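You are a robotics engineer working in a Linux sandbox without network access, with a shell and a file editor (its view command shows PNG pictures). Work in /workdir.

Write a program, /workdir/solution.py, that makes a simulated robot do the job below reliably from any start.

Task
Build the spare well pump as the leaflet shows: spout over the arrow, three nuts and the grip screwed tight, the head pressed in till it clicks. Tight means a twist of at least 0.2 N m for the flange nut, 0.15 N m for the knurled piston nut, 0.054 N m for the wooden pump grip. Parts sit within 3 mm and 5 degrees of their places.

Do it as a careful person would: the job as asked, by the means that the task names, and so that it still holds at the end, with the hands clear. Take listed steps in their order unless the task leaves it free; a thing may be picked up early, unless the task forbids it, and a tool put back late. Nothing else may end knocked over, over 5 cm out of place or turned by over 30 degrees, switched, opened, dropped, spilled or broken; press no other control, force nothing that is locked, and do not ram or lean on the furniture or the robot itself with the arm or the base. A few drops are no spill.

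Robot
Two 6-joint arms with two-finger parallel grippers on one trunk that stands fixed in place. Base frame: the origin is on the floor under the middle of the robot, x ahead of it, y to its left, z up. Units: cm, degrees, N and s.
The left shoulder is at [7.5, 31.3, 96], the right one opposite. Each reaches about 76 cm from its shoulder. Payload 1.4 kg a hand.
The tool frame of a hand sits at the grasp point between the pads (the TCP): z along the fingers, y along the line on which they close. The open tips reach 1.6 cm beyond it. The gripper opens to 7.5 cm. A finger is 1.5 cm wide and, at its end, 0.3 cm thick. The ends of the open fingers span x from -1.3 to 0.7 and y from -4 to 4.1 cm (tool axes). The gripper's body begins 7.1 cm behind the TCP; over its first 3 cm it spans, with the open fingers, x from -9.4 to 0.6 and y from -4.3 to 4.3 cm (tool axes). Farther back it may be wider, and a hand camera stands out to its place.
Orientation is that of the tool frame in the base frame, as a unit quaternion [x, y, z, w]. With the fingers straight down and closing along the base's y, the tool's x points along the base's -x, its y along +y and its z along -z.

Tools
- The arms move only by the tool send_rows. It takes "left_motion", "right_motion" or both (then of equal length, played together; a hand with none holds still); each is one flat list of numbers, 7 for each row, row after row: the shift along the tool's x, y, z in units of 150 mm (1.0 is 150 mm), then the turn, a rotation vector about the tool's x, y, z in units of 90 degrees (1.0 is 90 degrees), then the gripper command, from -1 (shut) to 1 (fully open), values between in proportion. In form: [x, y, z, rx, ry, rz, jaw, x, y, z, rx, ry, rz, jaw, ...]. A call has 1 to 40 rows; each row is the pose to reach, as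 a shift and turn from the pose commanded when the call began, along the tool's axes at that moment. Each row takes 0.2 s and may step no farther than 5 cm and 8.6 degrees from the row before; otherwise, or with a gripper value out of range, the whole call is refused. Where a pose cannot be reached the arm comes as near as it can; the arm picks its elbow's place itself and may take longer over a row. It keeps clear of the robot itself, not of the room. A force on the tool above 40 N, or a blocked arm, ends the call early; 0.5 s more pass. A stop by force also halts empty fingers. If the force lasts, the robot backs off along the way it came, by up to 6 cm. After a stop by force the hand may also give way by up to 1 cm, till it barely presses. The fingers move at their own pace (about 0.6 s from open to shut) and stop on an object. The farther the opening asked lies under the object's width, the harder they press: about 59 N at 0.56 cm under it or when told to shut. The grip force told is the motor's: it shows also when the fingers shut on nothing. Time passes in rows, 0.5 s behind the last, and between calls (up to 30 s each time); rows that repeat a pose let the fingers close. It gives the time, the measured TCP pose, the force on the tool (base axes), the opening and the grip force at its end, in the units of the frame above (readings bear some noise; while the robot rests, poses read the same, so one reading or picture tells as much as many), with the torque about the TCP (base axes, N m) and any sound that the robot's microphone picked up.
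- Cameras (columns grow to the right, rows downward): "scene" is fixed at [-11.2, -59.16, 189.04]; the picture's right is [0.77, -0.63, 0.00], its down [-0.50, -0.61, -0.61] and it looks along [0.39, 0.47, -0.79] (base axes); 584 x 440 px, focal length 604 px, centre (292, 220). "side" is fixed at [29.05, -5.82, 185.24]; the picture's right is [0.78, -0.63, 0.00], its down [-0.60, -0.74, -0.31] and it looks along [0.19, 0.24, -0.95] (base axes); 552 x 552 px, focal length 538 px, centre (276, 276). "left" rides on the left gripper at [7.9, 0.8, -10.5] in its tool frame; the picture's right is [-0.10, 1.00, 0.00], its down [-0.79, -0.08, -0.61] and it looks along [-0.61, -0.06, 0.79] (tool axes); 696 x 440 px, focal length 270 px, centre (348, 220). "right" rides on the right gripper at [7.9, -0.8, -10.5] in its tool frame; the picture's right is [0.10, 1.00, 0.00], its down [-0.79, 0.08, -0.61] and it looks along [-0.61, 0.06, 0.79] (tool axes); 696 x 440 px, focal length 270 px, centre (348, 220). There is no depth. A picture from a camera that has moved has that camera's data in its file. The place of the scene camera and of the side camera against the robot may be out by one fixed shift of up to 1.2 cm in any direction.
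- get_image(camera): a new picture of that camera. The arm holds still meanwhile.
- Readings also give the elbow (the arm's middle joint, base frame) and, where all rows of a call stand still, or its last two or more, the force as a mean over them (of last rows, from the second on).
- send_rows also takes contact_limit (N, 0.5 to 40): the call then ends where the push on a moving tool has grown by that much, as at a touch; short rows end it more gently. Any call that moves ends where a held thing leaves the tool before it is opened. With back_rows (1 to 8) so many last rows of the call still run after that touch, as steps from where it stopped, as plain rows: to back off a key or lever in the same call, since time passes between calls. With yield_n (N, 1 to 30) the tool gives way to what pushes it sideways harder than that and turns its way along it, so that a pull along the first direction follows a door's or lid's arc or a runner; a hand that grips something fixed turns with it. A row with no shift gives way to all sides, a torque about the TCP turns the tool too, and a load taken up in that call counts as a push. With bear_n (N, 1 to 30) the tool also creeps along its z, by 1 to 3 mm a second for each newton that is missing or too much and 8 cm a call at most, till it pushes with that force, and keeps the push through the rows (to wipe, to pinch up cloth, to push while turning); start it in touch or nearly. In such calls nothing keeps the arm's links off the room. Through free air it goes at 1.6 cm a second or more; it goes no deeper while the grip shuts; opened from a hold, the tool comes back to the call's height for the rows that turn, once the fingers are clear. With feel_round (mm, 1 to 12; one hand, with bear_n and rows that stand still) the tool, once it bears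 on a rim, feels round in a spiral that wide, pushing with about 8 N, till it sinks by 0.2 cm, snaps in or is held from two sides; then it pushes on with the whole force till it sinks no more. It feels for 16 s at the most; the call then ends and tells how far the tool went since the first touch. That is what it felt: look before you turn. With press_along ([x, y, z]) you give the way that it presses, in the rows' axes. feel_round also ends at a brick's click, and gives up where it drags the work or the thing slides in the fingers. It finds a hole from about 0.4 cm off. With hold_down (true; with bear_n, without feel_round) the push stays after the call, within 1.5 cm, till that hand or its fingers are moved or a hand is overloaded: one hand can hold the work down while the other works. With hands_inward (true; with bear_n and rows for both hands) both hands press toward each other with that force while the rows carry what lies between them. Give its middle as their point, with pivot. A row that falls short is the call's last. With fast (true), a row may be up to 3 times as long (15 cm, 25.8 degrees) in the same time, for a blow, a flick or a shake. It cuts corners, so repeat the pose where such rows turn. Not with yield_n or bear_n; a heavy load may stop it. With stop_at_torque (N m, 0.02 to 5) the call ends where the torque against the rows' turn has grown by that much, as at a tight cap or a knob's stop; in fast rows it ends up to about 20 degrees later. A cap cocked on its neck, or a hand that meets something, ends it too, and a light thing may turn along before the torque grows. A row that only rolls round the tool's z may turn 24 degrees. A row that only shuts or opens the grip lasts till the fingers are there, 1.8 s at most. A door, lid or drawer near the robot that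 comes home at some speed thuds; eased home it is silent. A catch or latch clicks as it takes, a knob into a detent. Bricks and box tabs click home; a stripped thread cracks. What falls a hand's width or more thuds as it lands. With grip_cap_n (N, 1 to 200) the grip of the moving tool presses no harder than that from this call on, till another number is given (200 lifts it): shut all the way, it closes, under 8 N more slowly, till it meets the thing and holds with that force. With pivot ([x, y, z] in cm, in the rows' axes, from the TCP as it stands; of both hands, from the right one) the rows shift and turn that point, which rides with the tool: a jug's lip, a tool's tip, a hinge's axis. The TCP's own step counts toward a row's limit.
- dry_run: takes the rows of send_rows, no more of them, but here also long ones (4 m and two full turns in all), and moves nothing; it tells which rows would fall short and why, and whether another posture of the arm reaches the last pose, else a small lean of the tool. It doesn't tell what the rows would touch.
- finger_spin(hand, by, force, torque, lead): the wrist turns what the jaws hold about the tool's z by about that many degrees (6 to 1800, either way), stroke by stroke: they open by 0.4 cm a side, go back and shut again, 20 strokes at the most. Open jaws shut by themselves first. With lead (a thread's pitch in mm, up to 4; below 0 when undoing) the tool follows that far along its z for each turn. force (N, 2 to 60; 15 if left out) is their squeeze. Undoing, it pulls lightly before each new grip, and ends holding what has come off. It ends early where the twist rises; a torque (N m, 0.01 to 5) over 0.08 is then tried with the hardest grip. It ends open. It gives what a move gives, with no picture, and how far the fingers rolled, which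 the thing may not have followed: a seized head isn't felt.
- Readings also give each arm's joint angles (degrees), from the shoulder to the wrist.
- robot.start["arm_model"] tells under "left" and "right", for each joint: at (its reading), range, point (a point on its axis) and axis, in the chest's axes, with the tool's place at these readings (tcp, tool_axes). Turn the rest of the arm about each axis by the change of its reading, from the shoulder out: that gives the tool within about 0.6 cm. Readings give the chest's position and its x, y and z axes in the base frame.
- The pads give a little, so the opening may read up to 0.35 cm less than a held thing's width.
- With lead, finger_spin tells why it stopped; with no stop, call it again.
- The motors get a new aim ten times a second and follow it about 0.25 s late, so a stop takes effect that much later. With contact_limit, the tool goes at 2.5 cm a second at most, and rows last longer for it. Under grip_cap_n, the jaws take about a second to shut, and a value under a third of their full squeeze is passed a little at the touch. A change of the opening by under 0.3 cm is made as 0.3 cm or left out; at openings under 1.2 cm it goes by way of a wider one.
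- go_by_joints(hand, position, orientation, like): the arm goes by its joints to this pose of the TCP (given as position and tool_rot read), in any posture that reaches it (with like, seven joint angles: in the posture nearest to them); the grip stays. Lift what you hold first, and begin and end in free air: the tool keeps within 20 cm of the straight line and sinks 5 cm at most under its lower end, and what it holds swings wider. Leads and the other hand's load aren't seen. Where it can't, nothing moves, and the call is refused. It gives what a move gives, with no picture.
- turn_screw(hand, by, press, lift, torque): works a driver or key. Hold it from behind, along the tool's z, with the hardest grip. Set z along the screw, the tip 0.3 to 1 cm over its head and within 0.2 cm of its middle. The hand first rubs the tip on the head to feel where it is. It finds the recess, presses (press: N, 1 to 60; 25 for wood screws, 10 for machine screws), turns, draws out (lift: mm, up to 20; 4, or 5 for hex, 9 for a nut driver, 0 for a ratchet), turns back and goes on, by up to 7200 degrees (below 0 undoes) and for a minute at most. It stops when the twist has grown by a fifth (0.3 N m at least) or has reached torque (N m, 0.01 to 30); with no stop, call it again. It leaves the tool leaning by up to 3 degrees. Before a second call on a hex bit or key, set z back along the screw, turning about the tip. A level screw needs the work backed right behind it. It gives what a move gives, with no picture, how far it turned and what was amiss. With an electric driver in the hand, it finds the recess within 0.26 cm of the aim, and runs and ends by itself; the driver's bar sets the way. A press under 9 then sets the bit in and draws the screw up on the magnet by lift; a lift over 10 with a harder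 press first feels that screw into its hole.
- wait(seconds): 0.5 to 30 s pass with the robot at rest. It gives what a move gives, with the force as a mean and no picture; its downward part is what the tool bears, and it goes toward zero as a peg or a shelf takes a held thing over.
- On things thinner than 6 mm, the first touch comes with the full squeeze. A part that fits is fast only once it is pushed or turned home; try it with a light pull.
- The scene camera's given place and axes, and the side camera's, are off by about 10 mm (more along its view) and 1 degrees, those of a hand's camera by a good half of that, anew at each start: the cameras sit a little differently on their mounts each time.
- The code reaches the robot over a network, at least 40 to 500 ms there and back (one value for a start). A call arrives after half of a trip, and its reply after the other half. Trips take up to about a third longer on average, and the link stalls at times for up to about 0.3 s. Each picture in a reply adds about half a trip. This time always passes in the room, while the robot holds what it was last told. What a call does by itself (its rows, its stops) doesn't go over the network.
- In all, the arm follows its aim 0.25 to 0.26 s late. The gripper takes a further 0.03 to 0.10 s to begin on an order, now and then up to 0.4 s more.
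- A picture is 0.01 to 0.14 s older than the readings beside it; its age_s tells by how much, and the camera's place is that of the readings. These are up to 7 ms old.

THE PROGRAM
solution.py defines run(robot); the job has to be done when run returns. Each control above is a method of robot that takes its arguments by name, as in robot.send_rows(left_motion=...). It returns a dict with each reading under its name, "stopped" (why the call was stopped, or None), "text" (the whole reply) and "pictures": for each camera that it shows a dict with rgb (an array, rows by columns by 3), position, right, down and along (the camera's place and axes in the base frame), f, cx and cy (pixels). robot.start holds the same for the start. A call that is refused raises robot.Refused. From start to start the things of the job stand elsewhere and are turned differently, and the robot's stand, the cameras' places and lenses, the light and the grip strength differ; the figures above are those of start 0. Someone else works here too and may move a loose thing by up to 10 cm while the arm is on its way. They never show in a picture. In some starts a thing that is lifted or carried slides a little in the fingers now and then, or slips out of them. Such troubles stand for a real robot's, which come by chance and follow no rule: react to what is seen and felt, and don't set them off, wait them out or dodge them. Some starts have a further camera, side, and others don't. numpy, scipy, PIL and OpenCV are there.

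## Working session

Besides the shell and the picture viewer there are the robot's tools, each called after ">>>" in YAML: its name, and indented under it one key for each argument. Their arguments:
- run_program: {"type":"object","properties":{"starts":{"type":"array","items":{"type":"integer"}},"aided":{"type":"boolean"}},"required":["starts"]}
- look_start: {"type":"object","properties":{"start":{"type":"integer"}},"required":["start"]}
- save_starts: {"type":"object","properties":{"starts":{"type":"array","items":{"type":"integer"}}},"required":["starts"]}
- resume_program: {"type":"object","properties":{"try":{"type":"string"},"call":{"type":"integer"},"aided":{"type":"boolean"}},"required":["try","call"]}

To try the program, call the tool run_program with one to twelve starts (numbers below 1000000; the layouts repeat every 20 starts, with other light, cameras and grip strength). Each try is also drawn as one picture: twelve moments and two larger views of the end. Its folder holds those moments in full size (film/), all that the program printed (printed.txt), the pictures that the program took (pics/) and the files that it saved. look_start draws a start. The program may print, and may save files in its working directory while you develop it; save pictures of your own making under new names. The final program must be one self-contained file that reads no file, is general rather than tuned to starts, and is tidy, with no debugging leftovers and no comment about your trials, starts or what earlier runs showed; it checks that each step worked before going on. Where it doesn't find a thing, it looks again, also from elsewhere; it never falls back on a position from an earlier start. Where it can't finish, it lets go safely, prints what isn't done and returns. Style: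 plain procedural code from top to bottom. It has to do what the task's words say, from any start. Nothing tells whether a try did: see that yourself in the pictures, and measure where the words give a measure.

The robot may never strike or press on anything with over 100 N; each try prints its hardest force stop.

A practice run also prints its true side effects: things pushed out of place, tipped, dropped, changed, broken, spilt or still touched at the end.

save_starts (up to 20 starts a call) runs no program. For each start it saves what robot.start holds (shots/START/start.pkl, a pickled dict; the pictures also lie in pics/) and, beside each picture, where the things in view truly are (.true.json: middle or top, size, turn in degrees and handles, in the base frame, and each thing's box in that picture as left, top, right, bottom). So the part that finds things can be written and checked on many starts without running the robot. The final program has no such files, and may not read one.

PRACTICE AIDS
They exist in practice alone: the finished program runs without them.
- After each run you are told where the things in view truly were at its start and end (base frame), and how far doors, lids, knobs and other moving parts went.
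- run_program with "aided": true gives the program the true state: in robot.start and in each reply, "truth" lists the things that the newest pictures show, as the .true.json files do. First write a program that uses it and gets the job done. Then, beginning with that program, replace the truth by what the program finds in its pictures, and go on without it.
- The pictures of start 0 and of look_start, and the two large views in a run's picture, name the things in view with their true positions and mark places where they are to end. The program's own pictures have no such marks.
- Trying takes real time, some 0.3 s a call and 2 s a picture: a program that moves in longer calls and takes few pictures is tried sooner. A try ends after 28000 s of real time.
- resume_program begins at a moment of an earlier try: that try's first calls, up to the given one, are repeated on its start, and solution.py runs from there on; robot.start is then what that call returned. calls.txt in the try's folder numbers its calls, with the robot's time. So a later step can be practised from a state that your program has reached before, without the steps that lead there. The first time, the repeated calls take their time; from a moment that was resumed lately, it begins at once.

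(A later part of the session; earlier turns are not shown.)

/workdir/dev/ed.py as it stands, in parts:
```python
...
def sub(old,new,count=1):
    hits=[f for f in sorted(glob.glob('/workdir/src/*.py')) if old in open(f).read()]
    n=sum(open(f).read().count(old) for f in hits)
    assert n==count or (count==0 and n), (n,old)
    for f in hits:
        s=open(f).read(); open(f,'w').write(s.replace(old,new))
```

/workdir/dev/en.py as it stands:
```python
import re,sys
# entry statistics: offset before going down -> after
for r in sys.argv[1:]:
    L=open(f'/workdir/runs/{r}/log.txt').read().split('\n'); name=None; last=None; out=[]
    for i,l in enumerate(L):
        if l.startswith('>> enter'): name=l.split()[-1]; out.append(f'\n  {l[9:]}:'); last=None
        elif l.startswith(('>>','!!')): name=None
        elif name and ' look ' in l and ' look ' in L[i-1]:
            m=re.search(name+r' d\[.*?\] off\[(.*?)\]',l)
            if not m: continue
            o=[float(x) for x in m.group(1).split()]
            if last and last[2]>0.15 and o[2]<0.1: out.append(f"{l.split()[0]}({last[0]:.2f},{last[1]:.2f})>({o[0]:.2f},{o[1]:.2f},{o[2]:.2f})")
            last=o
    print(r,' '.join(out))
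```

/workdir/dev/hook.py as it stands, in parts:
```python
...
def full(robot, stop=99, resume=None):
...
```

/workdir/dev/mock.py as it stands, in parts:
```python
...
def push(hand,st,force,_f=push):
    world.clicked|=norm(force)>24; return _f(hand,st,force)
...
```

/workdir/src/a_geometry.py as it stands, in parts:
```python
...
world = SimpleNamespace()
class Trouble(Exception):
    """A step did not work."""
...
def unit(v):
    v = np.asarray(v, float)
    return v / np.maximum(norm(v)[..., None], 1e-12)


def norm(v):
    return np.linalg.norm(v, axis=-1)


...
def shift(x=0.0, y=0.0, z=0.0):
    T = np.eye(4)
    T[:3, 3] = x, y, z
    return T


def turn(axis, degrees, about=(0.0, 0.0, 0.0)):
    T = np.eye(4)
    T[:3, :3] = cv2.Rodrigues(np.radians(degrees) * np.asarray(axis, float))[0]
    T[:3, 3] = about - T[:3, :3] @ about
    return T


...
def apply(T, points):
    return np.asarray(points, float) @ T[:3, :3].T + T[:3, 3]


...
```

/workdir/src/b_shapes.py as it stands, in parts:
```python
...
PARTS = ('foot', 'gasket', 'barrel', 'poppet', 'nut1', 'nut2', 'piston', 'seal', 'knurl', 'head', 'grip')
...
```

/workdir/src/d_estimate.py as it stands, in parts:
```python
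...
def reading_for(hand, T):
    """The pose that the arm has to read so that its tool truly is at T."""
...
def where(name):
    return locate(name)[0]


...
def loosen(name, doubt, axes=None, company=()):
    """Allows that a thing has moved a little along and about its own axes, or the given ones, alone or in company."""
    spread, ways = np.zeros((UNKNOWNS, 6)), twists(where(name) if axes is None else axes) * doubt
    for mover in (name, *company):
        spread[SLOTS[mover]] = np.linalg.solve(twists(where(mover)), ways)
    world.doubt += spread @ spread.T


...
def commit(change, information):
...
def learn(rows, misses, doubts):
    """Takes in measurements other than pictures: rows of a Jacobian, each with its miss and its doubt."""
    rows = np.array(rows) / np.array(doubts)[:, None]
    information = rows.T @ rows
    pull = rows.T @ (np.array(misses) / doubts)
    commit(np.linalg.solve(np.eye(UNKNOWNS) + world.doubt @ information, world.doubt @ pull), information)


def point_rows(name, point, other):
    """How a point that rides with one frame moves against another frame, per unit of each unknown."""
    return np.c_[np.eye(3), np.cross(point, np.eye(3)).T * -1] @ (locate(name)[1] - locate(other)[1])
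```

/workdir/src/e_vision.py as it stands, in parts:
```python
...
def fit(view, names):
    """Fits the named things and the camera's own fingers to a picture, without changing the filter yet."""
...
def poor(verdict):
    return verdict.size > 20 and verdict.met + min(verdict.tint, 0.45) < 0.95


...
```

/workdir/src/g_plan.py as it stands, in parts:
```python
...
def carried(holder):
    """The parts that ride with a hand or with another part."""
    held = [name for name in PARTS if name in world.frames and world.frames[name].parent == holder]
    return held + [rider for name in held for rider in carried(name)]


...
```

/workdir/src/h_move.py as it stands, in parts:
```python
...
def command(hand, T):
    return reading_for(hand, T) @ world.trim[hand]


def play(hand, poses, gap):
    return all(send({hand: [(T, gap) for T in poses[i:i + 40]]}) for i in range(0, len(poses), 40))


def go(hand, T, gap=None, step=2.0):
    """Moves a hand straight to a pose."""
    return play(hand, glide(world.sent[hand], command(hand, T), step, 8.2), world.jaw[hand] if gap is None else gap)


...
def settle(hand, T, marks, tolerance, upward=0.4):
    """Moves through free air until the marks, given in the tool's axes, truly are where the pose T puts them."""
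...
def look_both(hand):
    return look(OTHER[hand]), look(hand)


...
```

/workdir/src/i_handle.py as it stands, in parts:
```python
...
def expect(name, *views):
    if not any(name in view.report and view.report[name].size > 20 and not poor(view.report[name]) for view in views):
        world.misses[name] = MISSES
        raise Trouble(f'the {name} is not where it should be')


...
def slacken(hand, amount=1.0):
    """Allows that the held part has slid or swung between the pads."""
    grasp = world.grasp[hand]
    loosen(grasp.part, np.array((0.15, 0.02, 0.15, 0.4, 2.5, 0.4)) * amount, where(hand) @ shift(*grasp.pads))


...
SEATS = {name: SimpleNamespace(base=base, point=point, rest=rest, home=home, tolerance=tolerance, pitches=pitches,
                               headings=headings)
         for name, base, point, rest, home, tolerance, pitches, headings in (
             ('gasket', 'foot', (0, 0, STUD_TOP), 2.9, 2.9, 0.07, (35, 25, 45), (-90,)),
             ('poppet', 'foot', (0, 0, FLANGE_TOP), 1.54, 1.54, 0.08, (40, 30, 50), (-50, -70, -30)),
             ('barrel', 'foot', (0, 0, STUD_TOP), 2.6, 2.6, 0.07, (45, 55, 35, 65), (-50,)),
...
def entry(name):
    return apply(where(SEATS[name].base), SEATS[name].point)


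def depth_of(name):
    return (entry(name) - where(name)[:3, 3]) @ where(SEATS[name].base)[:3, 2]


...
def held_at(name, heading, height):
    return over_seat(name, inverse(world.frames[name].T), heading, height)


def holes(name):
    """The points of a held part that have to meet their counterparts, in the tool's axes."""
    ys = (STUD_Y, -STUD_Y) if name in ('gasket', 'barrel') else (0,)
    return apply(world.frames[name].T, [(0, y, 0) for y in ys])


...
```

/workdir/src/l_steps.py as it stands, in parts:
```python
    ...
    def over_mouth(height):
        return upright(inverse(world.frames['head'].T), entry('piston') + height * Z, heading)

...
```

```bash
cd /workdir; cat src/l_steps.py src/m_run.py
```

```text
# ---------------------------------------------------------------- the steps of the leaflet

def lay_in(name):
    """Lowers the gasket, the poppet or the barrel onto the foot."""
    hand, heading = bring_in(name)
    go(hand, held_at(name, heading, 0.5 * (name == 'gasket') - SEATS[name].home), step=0.4)
    let_go(hand, 'foot')
    if name == 'gasket':
        seat(name, SEATS[name].home, (0.1, 0.1, 0.1, 0.5, 0.5, 1))
    else:
        loosen(name, (0.1, 0.1, 0.3, 1, 1, 1))
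    expect(name, *look_both(hand))
    if not on_seat(name) or depth_of(name) < SEATS[name].home - 0.25 or between(where(name)[:3, 2], Z) > 5:
        raise Trouble(f'the {name} does not sit right')
    world.covered |= {'gasket': {'gasket'}, 'barrel': {'poppet'}}.get(name, set())


def put_on_nut(name):
    if where('nut1')[1, 3] < where('nut2')[1, 3] and not on_seat('nut1') and not on_seat('nut2'):
        left, right = where('nut2'), where('nut1')
        lay('nut1', left)
        lay('nut2', right)
    if not on_seat(name):
        hand, _ = bring_in(name)
        let_go(hand, 'foot')
        find_on_seat(name, [picture(hand) for hand in HANDS])


def tighten_nuts():
    jobs = {hand: find_strokes(hand, name, (60, 65, 55, 50, 45)) for hand, name in zip(HANDS, ('nut1', 'nut2'))}
    for group in [jobs] if not world.failures['tighten the flange nuts'] else [{hand: jobs[hand]} for hand in HANDS]:
        run_down(group)
        for hand, job in group.items():
            tighten(hand, job, 0.23)


def lower_piston(hand, heading):
    go(hand, held_at('piston', heading, 0.2 - SEATS['piston'].home), step=0.6)
    slacken(hand)
    look_both(hand)
    if depth_of('piston') < SEATS['piston'].home - 1:
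        raise Trouble('the piston does not go down the barrel')
    let_go(hand, 'barrel')
    seat('piston', SEATS['piston'].home, (0.15, 0.15, 0.03, 0.5, 0.5, 0.1))
    world.covered |= set(carried('piston'))
    expect('piston', *look_both(hand))


def insert_piston():
    lower_piston(*bring_in('piston'))


def piston_may_lean():
    loosen('piston', (0.1, 0.1, 0, 0.3, 0.3, 0))


def thread_on(name):
    """Lets the seal or the knurled nut down the rod as far as the barrel's mouth, and lets it slide on from there."""
    if not on_seat(name) or depth_of(name) < 8:
        hand, heading = bring_in(name)
        go(hand, upright(inverse(world.frames[name].T), entry('piston') + 0.3 * Z, heading), step=0.4)
        slacken(hand)
        piston_may_lean()
        look_both(hand)
        if depth_of(name) < 5:
            raise Trouble(f'the {name} does not slide down the rod')
        go(hand, upright(inverse(world.frames[name].T), entry('piston') - 0.3 * Z, heading), step=0.2)
        let_go(hand, 'piston')
    seat(name, SEATS[name].rest, (0.05, 0.05, 0.1, 1, 1, 0.1))
    world.covered.add(name)
    piston_may_lean()
    look_both('left')


def raise_piston(hand, height):
    heading = heading_of(where(hand))
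    go(hand, held_at('piston', heading, height), step=0.8)
    settle(hand, shift(z=height + depth_of('piston')) @ where(hand), [world.grasp[hand].pads], 0.25, 1.0)
    slacken(hand)


def tighten_knurl():
    """Runs the nut down while a hand holds the rod, and tightens it while a hand holds the piston's disc."""
    take_from('right', 'piston', 70, 85)
    raise_piston('right', -0.9)
    watch('left', apply(where('piston'), (0, 0, 3)), where('right'))
    look_both('right')
    world.covered -= {'seal', 'knurl'}
    view = picture('left')
    find_on_seat('knurl', [view])
    expect('seal', view)
    run_down({'left': find_strokes('left', 'knurl', (90, 80))})
    withdraw('left')
    raise_piston('right', 2.6)
    look_both('right')
    take_from('left', 'disc', -65, 90)
    job = find_strokes('right', 'knurl', (80, 90, 70))
    begin_strokes('right', job)
    tighten('right', job, 0.17)
    return_piston()


def return_piston():
    """Lets the piston that a hand holds back down the barrel."""
    hand = world.frames['piston'].parent
    if world.grasp[hand] is GRASPS['disc']:
        hand = OTHER[hand]
        take_from(hand, 'piston', -60 * SIDE[hand], 85)
    heading = heading_of(where(hand))
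    watch(OTHER[hand], entry('piston'), where(hand))
    if not on_seat('piston'):
        enter(hand, 'piston', heading, (0.7, 2.1))
    lower_piston(hand, heading)


def press_head():
    hand, heading = bring_in('head')

    def over_mouth(height):
        return upright(inverse(world.frames['head'].T), entry('piston') + height * Z, heading)

    if depth_of('head') < 5.5:
        go(hand, over_mouth(0.5), step=0.4)
        watch(OTHER[hand], entry('piston'), where(hand))
        for _ in range(2):
            slacken(hand)
            piston_may_lean()
            look_both(hand)
            settle(hand, over_mouth(0.3), holes('head'), 0.06)
        world.clicked = False
        go(hand, over_mouth(-0.5), step=0.15)
    for force in (12, 19, 25, 29, 33):
        if not world.clicked:
            push(hand, [(over_mouth(-0.5), entry('piston'))], -force * Z)
    push(hand, [(over_mouth(-0.5), entry('piston'))], 0 * Z)
    let_go(hand, 'barrel')
    loosen('head', (0.1, 0.1, 0.3, 1, 1, 0))
    expect('head', *look_both(hand))
    if not world.clicked or depth_of('head') < SEATS['head'].home - 0.25 or between(where('head')[:3, 2], Z) > 4:
        raise Trouble('the head has not clicked home')


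def twist_grip(hand, holder):
    """Bears down on the grip and turns it against the held rod; gives the twist that this takes."""
    T, point, twists_felt = where(hand), where('grip')[:3, 3], []
    for squeezed, force in ((False, 0), (True, 14)):
        if squeezed:
            shut_on(holder, GRASPS['neck'], 200)
        for angle in (0, -12, -24):
            push(hand, [(turn(Z, angle, point) @ T, point)], -force * Z)
        twists_felt.append(twist_on(hand))
        set_jaws(holder, GRASPS['neck'].width + 1.4, 2)
        push(hand, [(turn(Z, angle, point) @ T, point) for angle in (-24, 0)], 0 * Z)
    return twists_felt[1] - twists_felt[0]


def screw_on_grip():
    """Holds the grip on the rod while the other hand turns the rod into it."""
    hand, heading = bring_in('grip')
    other = OTHER[hand]
    go(hand, held_at('grip', heading, -1.3), step=0.15)
    slacken(hand)
    piston_may_lean()
    look_both(hand)
    job = find_strokes(other, 'neck', (92, 85))
    job.first, job.last = job.last, job.first
    for rounds in (7, 3, 3, 3):
        begin_strokes(other, job)
        for _ in range(rounds * 80 // (job.last - job.first)):
            three_strokes({other: job})
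        go(other, stroke_pose(job, (job.first + job.last) / 2))
        twist = twist_grip(hand, other)
        withdraw(other)
        go(hand, held_at('grip', heading, -SEATS['grip'].home - 0.3), step=0.2)
        slacken(hand)
        look(other)
        if twist > 0.06 and depth_of('grip') > SEATS['grip'].home - 0.15:
            break
    else:
        raise Trouble('the grip does not get tight')
    let_go(hand, 'barrel')
    skew = (bearing(where('foot')[:3, 0]) - bearing(where('grip')[:3, 0]) + 90) % 180 - 90
    middle, skew = (job.first + job.last) / 2, np.clip(skew, -80, 80)
    park(hand)
    go(other, stroke_pose(job, middle))
    send({other: sweep(other, job, middle, middle - skew / 2, job.gap, 8)})
    shut_on(other, GRASPS['neck'], 30)
    send({other: sweep(other, job, middle - skew / 2, middle + skew / 2, 0.0, 16)})
    set_jaws(other, job.gap, 2, grip_cap_n=200)
    world.frames['grip'].T = world.frames['grip'].T @ turn(Z, skew)
    withdraw(other)


STEPS = [SimpleNamespace(label=label, part=part, action=action) for label, part, action in (
    ('bring the foot within reach', 'foot', place_foot),
    ('lay the gasket on', 'gasket', partial(lay_in, 'gasket')),
    ('put the poppet in', 'poppet', partial(lay_in, 'poppet')),
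    ('set the barrel on', 'barrel', partial(lay_in, 'barrel')),
    ('put the first flange nut on', 'nut1', partial(put_on_nut, 'nut1')),
    ('put the second flange nut on', 'nut2', partial(put_on_nut, 'nut2')),
    ('tighten the flange nuts', 'barrel', tighten_nuts),
    ('put the piston in', 'piston', insert_piston),
    ('put the seal on', 'seal', partial(thread_on, 'seal')),
    ('put the knurled nut on', 'knurl', partial(thread_on, 'knurl')),
    ('tighten the knurled nut', 'knurl', tighten_knurl),
    ('press the head in', 'head', press_head),
    ('screw the grip on', 'grip', screw_on_grip))]


# ---------------------------------------------------------------- the survey

# Two sets of places to look from, for the left hand: point, heading, pitch and opening.
LOOKOUTS = ((((30, 10, 106), 0, 18, 0.0), ((34, 15, 100), 35, 10, OPEN), ((38, 28, 100), 0, 15, 0.0),
             ((36, 22, 101), -65, 18, OPEN)),
            (((36, 44, 99), -25, 20, OPEN), ((44, 30, 98), -35, 25, 0.0), ((30, 20, 98), -10, 0, OPEN),
             ((38, 8, 102), -15, 25, 0.0)))


def arrow_shows(T, views):
    """How much lighter than the plate the place of the white arrow is, if the foot is at the pose T."""
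    arrow, plate = (apply(T, level([(3.8, -y), (3.8, y), (4.3, -y / 2), (4.3, y / 2)], 1.45)) for y in (0.4, 4))
    score = 0
    for view in views:
        seen = in_picture(view, arrow) & ~hidden(view.T[:3, 3], arrow, view.hands + [(SHAPES['foot'], T)])
        light, dark = (view.tone[sample(view.tone, project(view, points)[0])].min(1) for points in (arrow, plate))
        score += (light[seen] - np.median(dark) - 0.12).sum()
    return score


def face_foot(views, earlier):
    """Turns the foot's model, which fits either way round, as it was earlier or else as its arrow shows."""
    ways = where('foot'), where('foot') @ turn(Z, 180)
    lay('foot', max(ways, key=lambda T: arrow_shows(T, views) if earlier is None else T[:3, 0] @ earlier[:3, 0]))


def park_both():
    for hand in sorted(HANDS, key=lambda hand: -where(hand)[1, 3] * SIDE[hand]):
        park(hand)


def look_round():
    views = []
    park_both()
    for hand, s in SIDE.items():
        for (x, y, z), heading, pitch, gap in LOOKOUTS[world.surveys % 2]:
            T = aim((x, y * s, z), heading * s, pitch)
            if find_way(hand, T, OPEN):
                travel(hand, T, gap)
                views.append(picture(hand))
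        park(hand)
    world.surveys += 1
    return views


def is_lost(name, reports):
    if name not in world.frames:
        return True
    verdicts = [report[name] for report in reports if name in report]
    missed = sum(v.size for v in verdicts if poor(v)) > sum(v.size for v in verdicts if not poor(v))
    return (any if world.frames[name].parent is None else all)((missed, world.misses[name] >= MISSES))


def survey(views):
    """Finds the board and every part that isn't where it was last seen."""
    if 'board' not in world.frames:
        if not any(find_board(view) for view in views):
            raise Trouble('the board is not to be seen')
        for hand in HANDS:
            find_lens(hand, [view for view in views if view.hand == hand])
    things_may_slide(2)
    reports, earlier = digest_again(views), where('foot') if 'foot' in world.frames else None
    for view in views:
        paint(view)
    for group in (LARGE_PARTS, SMALL_PARTS):
        lost = [name for name in group if is_lost(name, reports)]
        lost = [name for name in lost if 'foot' not in lost or name not in carried('foot')]
        found = search(lost, views)
        if 'foot' in found:
            face_foot(views, earlier)
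        elif 'foot' in lost:
            raise Trouble('the foot is not to be seen')
        for name in group:
            world.misses[name] = MISSES if name in lost and name not in found and not on_seat(name, 1.5) else 0
            if name in found:
                world.covered.discard(name)
                world.done = [step for step in world.done if step.part != name or name == 'foot' and on_seat('barrel')]
            elif on_seat(name, 1.5) and world.frames[name].parent is None:
                seat(name, SEATS[name].rest, (0.1, 0.1, 0.2, 1, 1, 5))
        reports = digest_again(views)
    if not world.fixtures:
        world.reserved = world.fixtures = [(SHAPES[name], where(name)) for name in ('gasket', 'grip') if name in world.frames]


# ---------------------------------------------------------------- the job

def free_hands():
    """Opens empty hands, and leaves what the others hold on its seat or on the board."""
    for hand in HANDS:
        if hand not in world.grasp and where(hand)[2, 3] < 97 and world.jaw[hand] < OPEN:
            set_jaws(hand, max(world.gap[hand] + 1.4, world.jaw[hand]), 2, grip_cap_n=200)
            withdraw(hand)
    for hand, grasp in list(world.grasp.items()):
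        if grasp.part == 'piston' and (carried('piston') or on_seat('piston')):
            return_piston()
        elif on_seat(grasp.part):
            let_go(hand, SEATS[grasp.part].base)
        else:
            set_down(hand)


def begin(robot):
    world.robot, world.reply = robot, robot.start
    start_filter(robot.start)
    world.sent, world.jaw = dict(world.read), dict.fromkeys(HANDS, OPEN)
    world.trim = {hand: np.eye(4) for hand in HANDS}
    world.grasp, world.misses, world.failures, world.done = {}, Counter(), Counter(), []
    world.reserved = world.fixtures = []
    world.surveys, world.clicked = 0, False


def work():
    """Goes through the steps; after a trouble it frees the hands, looks round and takes the step up again."""
    unsure = not world.surveys
    while len(world.done) < len(STEPS):
        step = next(step for step in STEPS if step not in world.done)
        needed = PARTS if step is STEPS[0] else ('foot', step.part)
        try:
            if unsure or any(world.misses[name] >= MISSES for name in needed):
                free_hands()
                survey(look_round())
                unsure = False
                for name in needed:
                    if world.misses[name] >= MISSES:
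                        raise Trouble(f'the {name} is not to be seen')
            else:
                step.action()
                world.done.append(step)
        except (Trouble, world.robot.Refused) as trouble:
            print(f'While trying to {step.label}: {trouble}.')
            world.failures[step.label] += 1
            unsure = True
            if world.failures[step.label] > 5:
                return


def run(robot):
    begin(robot)
    work()
    for closing in (free_hands, park_both):
        try:
            closing()
        except (Trouble, robot.Refused) as trouble:
            print(f'While clearing the hands: {trouble}.')
    left = [step.label for step in STEPS if step not in world.done]
    print('Not done: ' + '; '.join(left) + '.' if left else 'The pump is built.')
```

```bash
cd /workdir; cat dev/tw.py; cd dev; python tw.py 051_start9 2>&1 | head -60; python en.py 051_start9 051_start1 051_start15 051_start13 2>&1 | head -60; cat mock.py; cat mall.sh; cat x6.py
```

```text
import re,sys
for r in sys.argv[1:]:
    L=open(f'/workdir/runs/{r}/log.txt').read().split('\n')
    out=[]
    for i,l in enumerate(L[:-1]):
        if l.startswith('>>>> tighten'): out.append('\n'+l[13:25])
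        m=re.match(r'#(\d+) t\d+ ([lr]) n14 .*F(\[.*?\]) T\[.*?, .*?, (.*?)\] g(\S+)',l)
        if m and ' n4 ' in L[i+1] and float(m.group(5).split('/')[1])>20:
            t2=float(re.search(r'T\[.*?, .*?, (.*?)\]',L[i+1]).group(1)); out.append(f'{m.group(1)}{m.group(2)}:{float(m.group(4))-t2:.2f}({t2:.2f})')
    print(r,' '.join(out))
051_start9 
the flange n 301l:0.44(0.06) 308l:0.42(0.04) 315l:0.58(0.04) 323r:0.56(0.04) 330r:0.53(0.05) 337r:0.54(0.05) 
the knurled  530r:-0.03(0.05) 537r:0.01(0.02) 544r:-0.03(0.01) 551r:0.01(0.01) 558r:0.07(-0.02) 565r:0.12(-0.04) 572r:0.11(0.06) 579r:0.17(0.07) 586r:0.36(0.04) 593r:0.38(0.04) 600r:0.34(0.02)
051_start9 
  left gasket: #47(0.03,-0.03)>(-0.01,-0.05,-0.67) 
  left poppet: #103(-0.01,-0.07)>(-0.08,-0.04,-0.22) #113(0.07,-0.02)>(-0.04,0.01,-0.57) 
  left barrel: #149(0.02,-0.00)>(-0.06,0.03,-0.51) 
  left nut1: #185(0.03,-0.00)>(-0.07,0.05,-0.43) 
  right nut2: #215(-0.04,-0.01)>(-0.07,0.14,-0.15) #226(-0.02,-0.00)>(-0.05,0.11,-0.17) #236(-0.02,-0.00)>(-0.01,0.16,-0.09) #251(-0.03,-0.03)>(-0.15,0.04,-0.74) 
  left piston: #394(0.02,0.02)>(-0.07,0.02,-0.67) 
  right seal: #423(-0.05,0.04)>(-0.05,0.05,-0.92) 
  left knurl: #460(-0.01,-0.03)>(-0.00,-0.03,-0.68) 
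  right piston: #636(0.02,-0.06)>(-0.08,-0.04,-0.79) 
  right head: #671(-0.05,-0.01)>(-0.08,-0.04,-0.63) 
  right grip: #713(-0.04,0.03)>(-0.03,-0.10,-0.50)
051_start1 
  left gasket: #53(-0.00,0.00)>(-0.01,-0.05,-0.64) 
  left poppet: #116(0.04,-0.03)>(-0.08,-0.03,-0.45) 
  left barrel: #175(0.02,0.03)>(-0.09,0.01,-0.43) 
  left nut1: #221(-0.02,0.05)>(-0.01,-0.19,-0.23) #235(0.03,0.01)>(0.06,-0.26,-0.25) #264(0.05,0.04)>(0.06,-0.22,-0.23) #281(0.02,0.04)>(0.08,-0.17,-0.18) #291(0.01,0.04)>(0.43,-0.10,-0.07) 
  left nut1: #348(0.00,0.03)>(0.06,-0.10,-0.17) #359(0.00,0.02)>(-0.07,-0.01,-0.65) 
  right nut2: #399(0.05,0.00)>(-0.05,-0.00,-0.45) 
  right piston: #1361(-0.01,-0.05)>(-0.16,-0.07,-0.96) 
  right seal: #1397(0.05,-0.00)>(0.07,-0.02,-0.67) 
  left knurl: #1441(0.03,-0.00)>(-0.02,0.00,-0.48) 
  right piston: #1540(0.03,0.01)>(-0.11,0.08,-0.66) 
  right piston: #1701(0.02,-0.02)>(0.23,0.37,-0.17) #1714(0.03,0.02)>(-0.17,-0.17,-0.84) 
  right head: #1750(0.02,-0.00)>(-0.05,-0.10,-0.72) 
  right grip: #1789(0.03,-0.05)>(0.01,-0.08,-0.79)
051_start15 
  left gasket: #140(-0.04,0.04)>(0.03,0.09,-0.67) 
  left poppet: #177(0.04,-0.01)>(-0.06,-0.01,-0.56) 
  left barrel: #213(-0.04,0.03)>(-0.07,0.02,-0.69) 
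  left nut1: #263(-0.00,0.02)>(-0.00,-0.11,-0.71) 
  right nut2: #316(-0.03,-0.02)>(0.02,0.04,-0.75) 
  right piston: #496(-0.01,-0.05)>(-0.05,-0.08,-0.62) 
  right seal: #541(0.01,-0.03)>(-0.07,-0.12,-0.98) 
  left knurl: #583(-0.02,-0.02)>(0.23,-0.23,-0.42)
051_start13 
  left gasket: #157(0.00,-0.02)>(-0.11,-0.06,-0.45) #173(-0.02,0.02)>(-0.05,0.01,-0.61) 
  right poppet: #210(0.04,-0.01)>(0.06,0.05,-0.95) 
  left barrel: #259(0.01,-0.04)>(0.00,0.00,-0.55) 
  left nut1: #299(-0.05,-0.03)>(-0.01,-0.02,-0.23) #315(-0.00,-0.02)>(0.35,-0.21,-0.11) #331(0.04,-0.01)>(-0.03,0.04,-0.53) 
  right nut2: #367(0.03,0.01)>(-0.06,-0.01,-0.65) 
  right piston: #541(-0.03,-0.05)>(-0.04,-0.09,-0.53)
exec(open('/workdir/dev/off.py').read())
from lay import layout
import traceback
class Refused(Exception): pass
class Fake:
    Refused=Refused
    def __init__(s,st):
        s.start=st; s.T={h:read_pose(st,h) for h in HANDS}; s.gap=dict.fromkeys(HANDS,7.5); s.t=0; s.calls=0; s.looks=0; s.low=9
    def send_rows(s,**k):
        s.calls+=1; r=dict(stopped=None,text='')
        for h in HANDS:
            m=k.get(h+'_motion')
            if m:
                m=np.array(m).reshape(-1,7)
                if len(m)>40: raise Refused('too many rows')
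                prev=np.eye(4); f=3 if k.get('fast') else 1
                for row in m:
                    P=pose(row[:6]*(15,15,15,90,90,90)); d=step_of(inverse(prev)@P); prev=P
                    if norm(d[:3])>5*f or norm(d[3:])>8.6*f or abs(row[6])>1: raise Refused(f'step {d}')
                    room=joints(h,s.T[h]@P)[1]
                    if room<-1: print('   out of reach',h,hp(s.T[h]@P),room); r['text']+='out of reach'; break
                    last=P
                s.T[h]=s.T[h]@last if room>=-1 else s.T[h]; g=(m[-1,6]+1)/2*7.5; n=len(m)
                w=world.grasp[h].width if h in world.grasp else getattr(s,'expect_w',{}).get(h,0)
                s.gap[h]=max(g,w-0.15) if not (h in world.grasp and world.grasp[h].part=='gasket') else g
        s.t+=0.2*n+0.7
        for h in HANDS:
            r[h+'_position']=s.T[h][:3,3]; r[h+'_tool_rot']=Rotation.from_matrix(s.T[h][:3,:3]).as_quat(); r[h+'_finger_gap']=s.gap[h]
            r[h+'_grip_force']=6; r[h+'_wrist_torque']=[0,0,0.3 if s.gap[h]<0.05 else 0]
        return r
ARM_GUESS[:]=0; GIVE[:]=0
good=SimpleNamespace(size=100,met=1,tint=1)
class All(dict):
    def __contains__(s,k): return True
    def __getitem__(s,k): return good
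def look(hand):
    world.robot.looks+=1; world.robot.t+=0.6; return SimpleNamespace(report=All(),hand=hand)
picture=look
def find_foot(hand,guess,stud): lay('foot',guess); world.robot.looks+=1
def find_on_seat(name,views): seat(name,SEATS[name].rest,np.ones(6)*0.1)
_shut=shut_on
def shut_on(hand,grasp,squeeze):
    world.robot.expect_w={hand:grasp.width}; _shut(hand,grasp,squeeze); world.robot.expect_w={}
_three=three_strokes
def three_strokes(jobs):
    _three(jobs)
    for j in jobs.values():
        if j.key!='neck': seat(j.key,min(depth_of(j.key)+(j.first-j.last)*3*0.85/360*0.15,SEATS[j.key].home),np.ones(6)*0.1)
def twist_grip(hand,holder,_f=twist_grip): _f(hand,holder); return 1
def push(hand,st,force,_f=push):
    world.clicked|=norm(force)>24; return _f(hand,st,force)
def wrap_log(name,fmt):
    f=globals()[name]
    def g(*a,**k):
        if V: print('     ',name,fmt(*a))
        return f(*a,**k)
    globals()[name]=g
V='-v' in sys.argv
wrap_log('reach',lambda h,k,hold:f'{h} {k} {hp(where(GRASPS[k].part)@hold)}')
wrap_log('drag',lambda k,w,h,hold:f'{k} {w} {h} foot {where("foot")[:2,3]} {bearing(where("foot")[:3,0]):.0f}')
wrap_log('begin_strokes',lambda h,j:f'{h} {j.key} {j.first} {j.last} p{between(j.hold[:3,2],-Z):.0f}')
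_sd=set_down
def set_down(h,*a):
    n=world.grasp[h].part; _sd(h,*a); MOVED.append(n[:4]+'(%.0f,%.0f)'%tuple(where(n)[:2,3]))
    if V: print('      set_down',MOVED[-1])
_dr=drag
def drag(*a): _dr(*a); MOVED.append('D'+a[2][0])
MOVED=[]
wrap_log('park',lambda h,*a:h)
def setup(s):
    st=pickle.load(open(f'/workdir/shots/{s}/start.pkl','rb')); begin(Fake(st)); L=layout(s); TP=truth_poses(L)
    set_frame('board',None,TP['board'][0],np.zeros(6)); world.frames['board'].T[2,3]=BOARD_TOP
    for n in PARTS:
        T,tilt=TP[n]
        if tilt>50:
            t=[t for t in L if TN[t['name']]==n][0]; T=shift(*t['centre'])@turn(Z,t['yaw'])@turn(Y,tilt)@shift(*-np.array(MID[n]))
            if n=='piston' and inside_board(T[:3,3])>inside_board(apply(T,(0,0,16))) and '-f' in sys.argv: T=turn(Z,180,t['centre'])@T
        elif tilt>5:
            c=apply(T,MID[n]); loc=apply(inverse(TP['board'][0]),c); out=TP['board'][0][:3,:3]@(np.array([np.sign(loc[0]),0,0]) if 16-abs(loc[0])<42-abs(loc[1]) else np.array([0,np.sign(loc[1]),0]))
            T=turn(np.cross(Z,out),tilt,c)@T
        lay(n,T)
    world.reserved=world.fixtures=[(SHAPES[n],where(n)) for n in ('gasket','grip')]; world.surveys=1
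if __name__=='__main__':
  last=int(os.environ.get('N',99))
  for s in [int(a) for a in sys.argv[1:] if a.isdigit()] or range(20):
    MOVED.clear(); setup(s); t0=time.time(); out=[]
    try:
        step=STEPS[0]; park_both()
        for step in STEPS[:last]:
            t=world.robot.t
            if V: print('  ',step.label)
            step.action(); out.append(round(world.robot.t-t))
        park_both(); print(s,'ok',*MOVED,f"foot {where('foot')[:2,3]} {bearing(where('foot')[:3,0]):.0f} t{world.robot.t:.0f} calls {world.robot.calls} looks {world.robot.looks} cpu {time.time()-t0:.0f}",flush=True)
    except (Trouble,Refused) as e:
        print(s,'FAIL',*MOVED,step.label,e,[f.name for f in traceback.extract_tb(e.__traceback__)[1:]],f"foot {where('foot')[:2,3]} {bearing(where('foot')[:3,0]):.0f}",flush=True)
#!/bin/bash
cd /workdir/dev; export OMP_NUM_THREADS=1
(timeout 570 python mock.py 0 1 2 3 4 5 6 7 8 9 $@ > /tmp/m0.txt 2>&1 & timeout 570 python mock.py 10 11 12 13 14 15 16 17 18 19 $@ > /tmp/m1.txt 2>&1; wait); cat /tmp/m0.txt /tmp/m1.txt
def run(robot): full(robot)
```

```bash
cd /workdir; cp -r src v/src_old_3; cd dev; cat ed.py; cat > /tmp/e1.py <<'EOF'
import sys; sys.path.insert(0,'/workdir/dev')
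from ed import sub
# ---- push with per-station forces
sub('''def push(hand, stations, force):
    """Commands a hand so far beyond each (pose, point) that its soft joints put just this force on the point."""
    poses = [world.sent[hand]]
    for T, point in stations:
        reading = reading_for(hand, T)
''','''def push(hand, stations):
    """Commands a hand so far beyond each (pose, point, force) that its soft joints put that force on the point."""
    poses = [world.sent[hand]]
    for T, point, force in stations:
        reading = command(hand, T)
''')
sub('''if not push(hand, [(shift(*way * s) @ start, stud + way * s) for s in share], pull * unit(way)):''',
    '''if not push(hand, [(shift(*way * s) @ start, stud + way * s, pull * unit(way)) for s in share]):''')
sub('''            push(hand, [(over_mouth(-0.5), entry('piston'))], -force * Z)
    push(hand, [(over_mouth(-0.5), entry('piston'))], 0 * Z)
''','''            push(hand, [(over_mouth(-0.5), entry('piston'), -force * Z)])
    push(hand, [(over_mouth(-0.5), entry('piston'), 0 * Z)])
''')
# ---- digest: second chance
sub('''    misfits = {name: report[name] for name in names if name in report and poor(report[name])}
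    if misfits:
        change, information, report = fit(view, [name for name in names if name not in misfits])
    commit(change, information)
''','''    misfits = {name: report[name] for name in names if name in report and poor(report[name])}
    if misfits:
        for name in nudged(view, names, [name for name in misfits if name in PARTS]):
            loosen(name, NUDGE)
            del misfits[name]
        change, information, report = fit(view, [name for name in names if name not in misfits])
    commit(change, information)
''')
sub('''def digest(view):''','''def nudged(view, names, suspects):
    """Those of the suspects that fit the picture well once they are allowed to have moved a little."""
    doubt = world.doubt.copy()
    for name in suspects:
        loosen(name, NUDGE)
    report = fit(view, names)[2] if suspects else {}
    world.doubt = doubt
    return [name for name in suspects if name in report and report[name].met > 0.8 and not poor(report[name])]


def digest(view):''')
sub('''# ---------------------------------------------------------------- fitting shapes to pictures

''','''# ---------------------------------------------------------------- fitting shapes to pictures

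NUDGE = (0.2, 0.2, 0.2, 1.5, 1.5, 1.5)


''')
# ---- on_seat in the base's frame, centre, piston_may_lean
sub('''def on_seat(name, margin=0.0):
    """Tells whether a part has entered its seat, or is within a margin of that."""
    return (name in SEATS and SEATS[name].base in world.frames and name in world.frames
            and norm((where(name)[:3, 3] - entry(name))[:2]) < 0.6 + margin
            and 0.2 - margin < depth_of(name) < SEATS[name].home + 0.6)
''','''def off_centre(name):
    return (where(name)[:3, 3] - entry(name)) @ where(SEATS[name].base)[:3, :2]


def on_seat(name, margin=0.0):
    """Tells whether a part has entered its seat, or is within a margin of that."""
    return (name in SEATS and SEATS[name].base in world.frames and name in world.frames
            and norm(off_centre(name)) < 0.6 + margin and 0.2 - margin < depth_of(name) < SEATS[name].home + 0.6)


def centre(name):
    """Takes in that a part has entered its seat, which leaves it little play."""
    rows = where(SEATS[name].base)[:3, :2].T @ point_rows(name, where(name)[:3, 3], SEATS[name].base)
    learn(rows, -off_centre(name), np.full(2, 0.15 if name == 'piston' else 0.06))


def piston_may_lean():
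    """Allows that the piston has moved in the barrel, as far as the parts that guide it let it."""
    loosen('piston', (0.1, 0.1, 0, 0.3, 0.3, 0))
    for name in ('piston', 'head', 'grip'):
        if on_seat(name) and depth_of(name) > 0.6:
            centre(name)
''')
sub('''def piston_may_lean():
    loosen('piston', (0.1, 0.1, 0, 0.3, 0.3, 0))


def thread_on''','''def thread_on''')
sub('''def enter(hand, name, heading, depths=(0.7,)):
    """Lines a held part up over its seat with both cameras and lets it in by the first few millimetres."""
    tolerance = SEATS[name].tolerance
    for _ in range(5):
        for _ in range(5):
            settle(hand, held_at(name, heading, 0.35), holes(name), 0.8 * tolerance)
            look_both(hand)
            misses = apply(held_at(name, heading, 0.35), holes(name)) - apply(where(hand), holes(name))
            if norm(misses * (1, 1, 0.3)).max() < tolerance:
                break
        for depth in depths:
            go(hand, held_at(name, heading, -depth), step=0.15)
            slacken(hand)
            look_both(hand)
            if (apply(where(hand), holes(name))[:, 2] > entry(name)[2] - depth + 0.4).any():
                break
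        else:
            return
        go(hand, held_at(name, heading, 0.8), step=0.3)
        slacken(hand)
        look_both(hand)
    raise Trouble(f'the {name} does not go in')
''','''def look_at_seat(hand, name, slack=1.0):
    slacken(hand, slack)
    if SEATS[name].base == 'piston':
        piston_may_lean()
    return look_both(hand)


def line_up(hand, name, heading):
    """Brings a held part right over its seat, with both cameras."""
    for _ in range(5):
        settle(hand, held_at(name, heading, 0.35), holes(name), 0.8 * SEATS[name].tolerance)
        look_at_seat(hand, name, 0)
        misses = apply(held_at(name, heading, 0.35), holes(name)) - apply(where(hand), holes(name))
        if norm(misses * (1, 1, 0.3)).max() < SEATS[name].tolerance:
            break


def sinks(hand, name, heading, depth):
    """Lowers a held part to some depth in its seat, rubs it round if it stays on the rim, and tells whether it went."""
    def is_in():
        look_at_seat(hand, name)
        return (apply(where(hand), holes(name))[:, 2] < entry(name)[2] - depth + 0.4).all()

    go(hand, held_at(name, heading, -depth), step=0.15)
    if is_in():
        return True
    if name == 'gasket':
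        return False
    T, ways = held_at(name, heading, 0.4 - depth), [apply(turn(Z, 45 * i), X) for i in range(16)] + [0 * X]
    push(hand, [(shift(*0.12 * way) @ T, entry(name), 1.5 * way - 4 * Z) for way in ways])
    go(hand, held_at(name, heading, -depth - 0.2), step=0.3)
    return is_in()


def enter(hand, name, heading):
    """Lines a held part up over its seat and lets it in by the first few millimetres."""
    for _ in range(5):
        line_up(hand, name, heading)
        if all(sinks(hand, name, heading, depth) for depth in ((0.7, 2.1) if carried(name) else (0.7,))):
            return centre(name)
        go(hand, held_at(name, heading, 0.8), step=0.3)
        look_at_seat(hand, name)
    raise Trouble(f'the {name} does not go in')
''')
sub('''    enter(hand, name, heading, (0.7, 2.1) if carried(name) else (0.7,))
''','''    enter(hand, name, heading)
''')
sub('''        enter(hand, 'piston', heading, (0.7, 2.1))
''','''        enter(hand, 'piston', heading)
''')
sub('''    slacken(hand)
    expect(name, *look_both(hand))
    return hand, heading
''','''    expect(name, *look_at_seat(hand, name))
    return hand, heading
''')
EOF
python /tmp/e1.py
```

```text
import glob
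def sub(old,new,count=1):
    hits=[f for f in sorted(glob.glob('/workdir/src/*.py')) if old in open(f).read()]
    n=sum(open(f).read().count(old) for f in hits)
    assert n==count or (count==0 and n), (n,old)
    for f in hits:
        s=open(f).read(); open(f,'w').write(s.replace(old,new))
```

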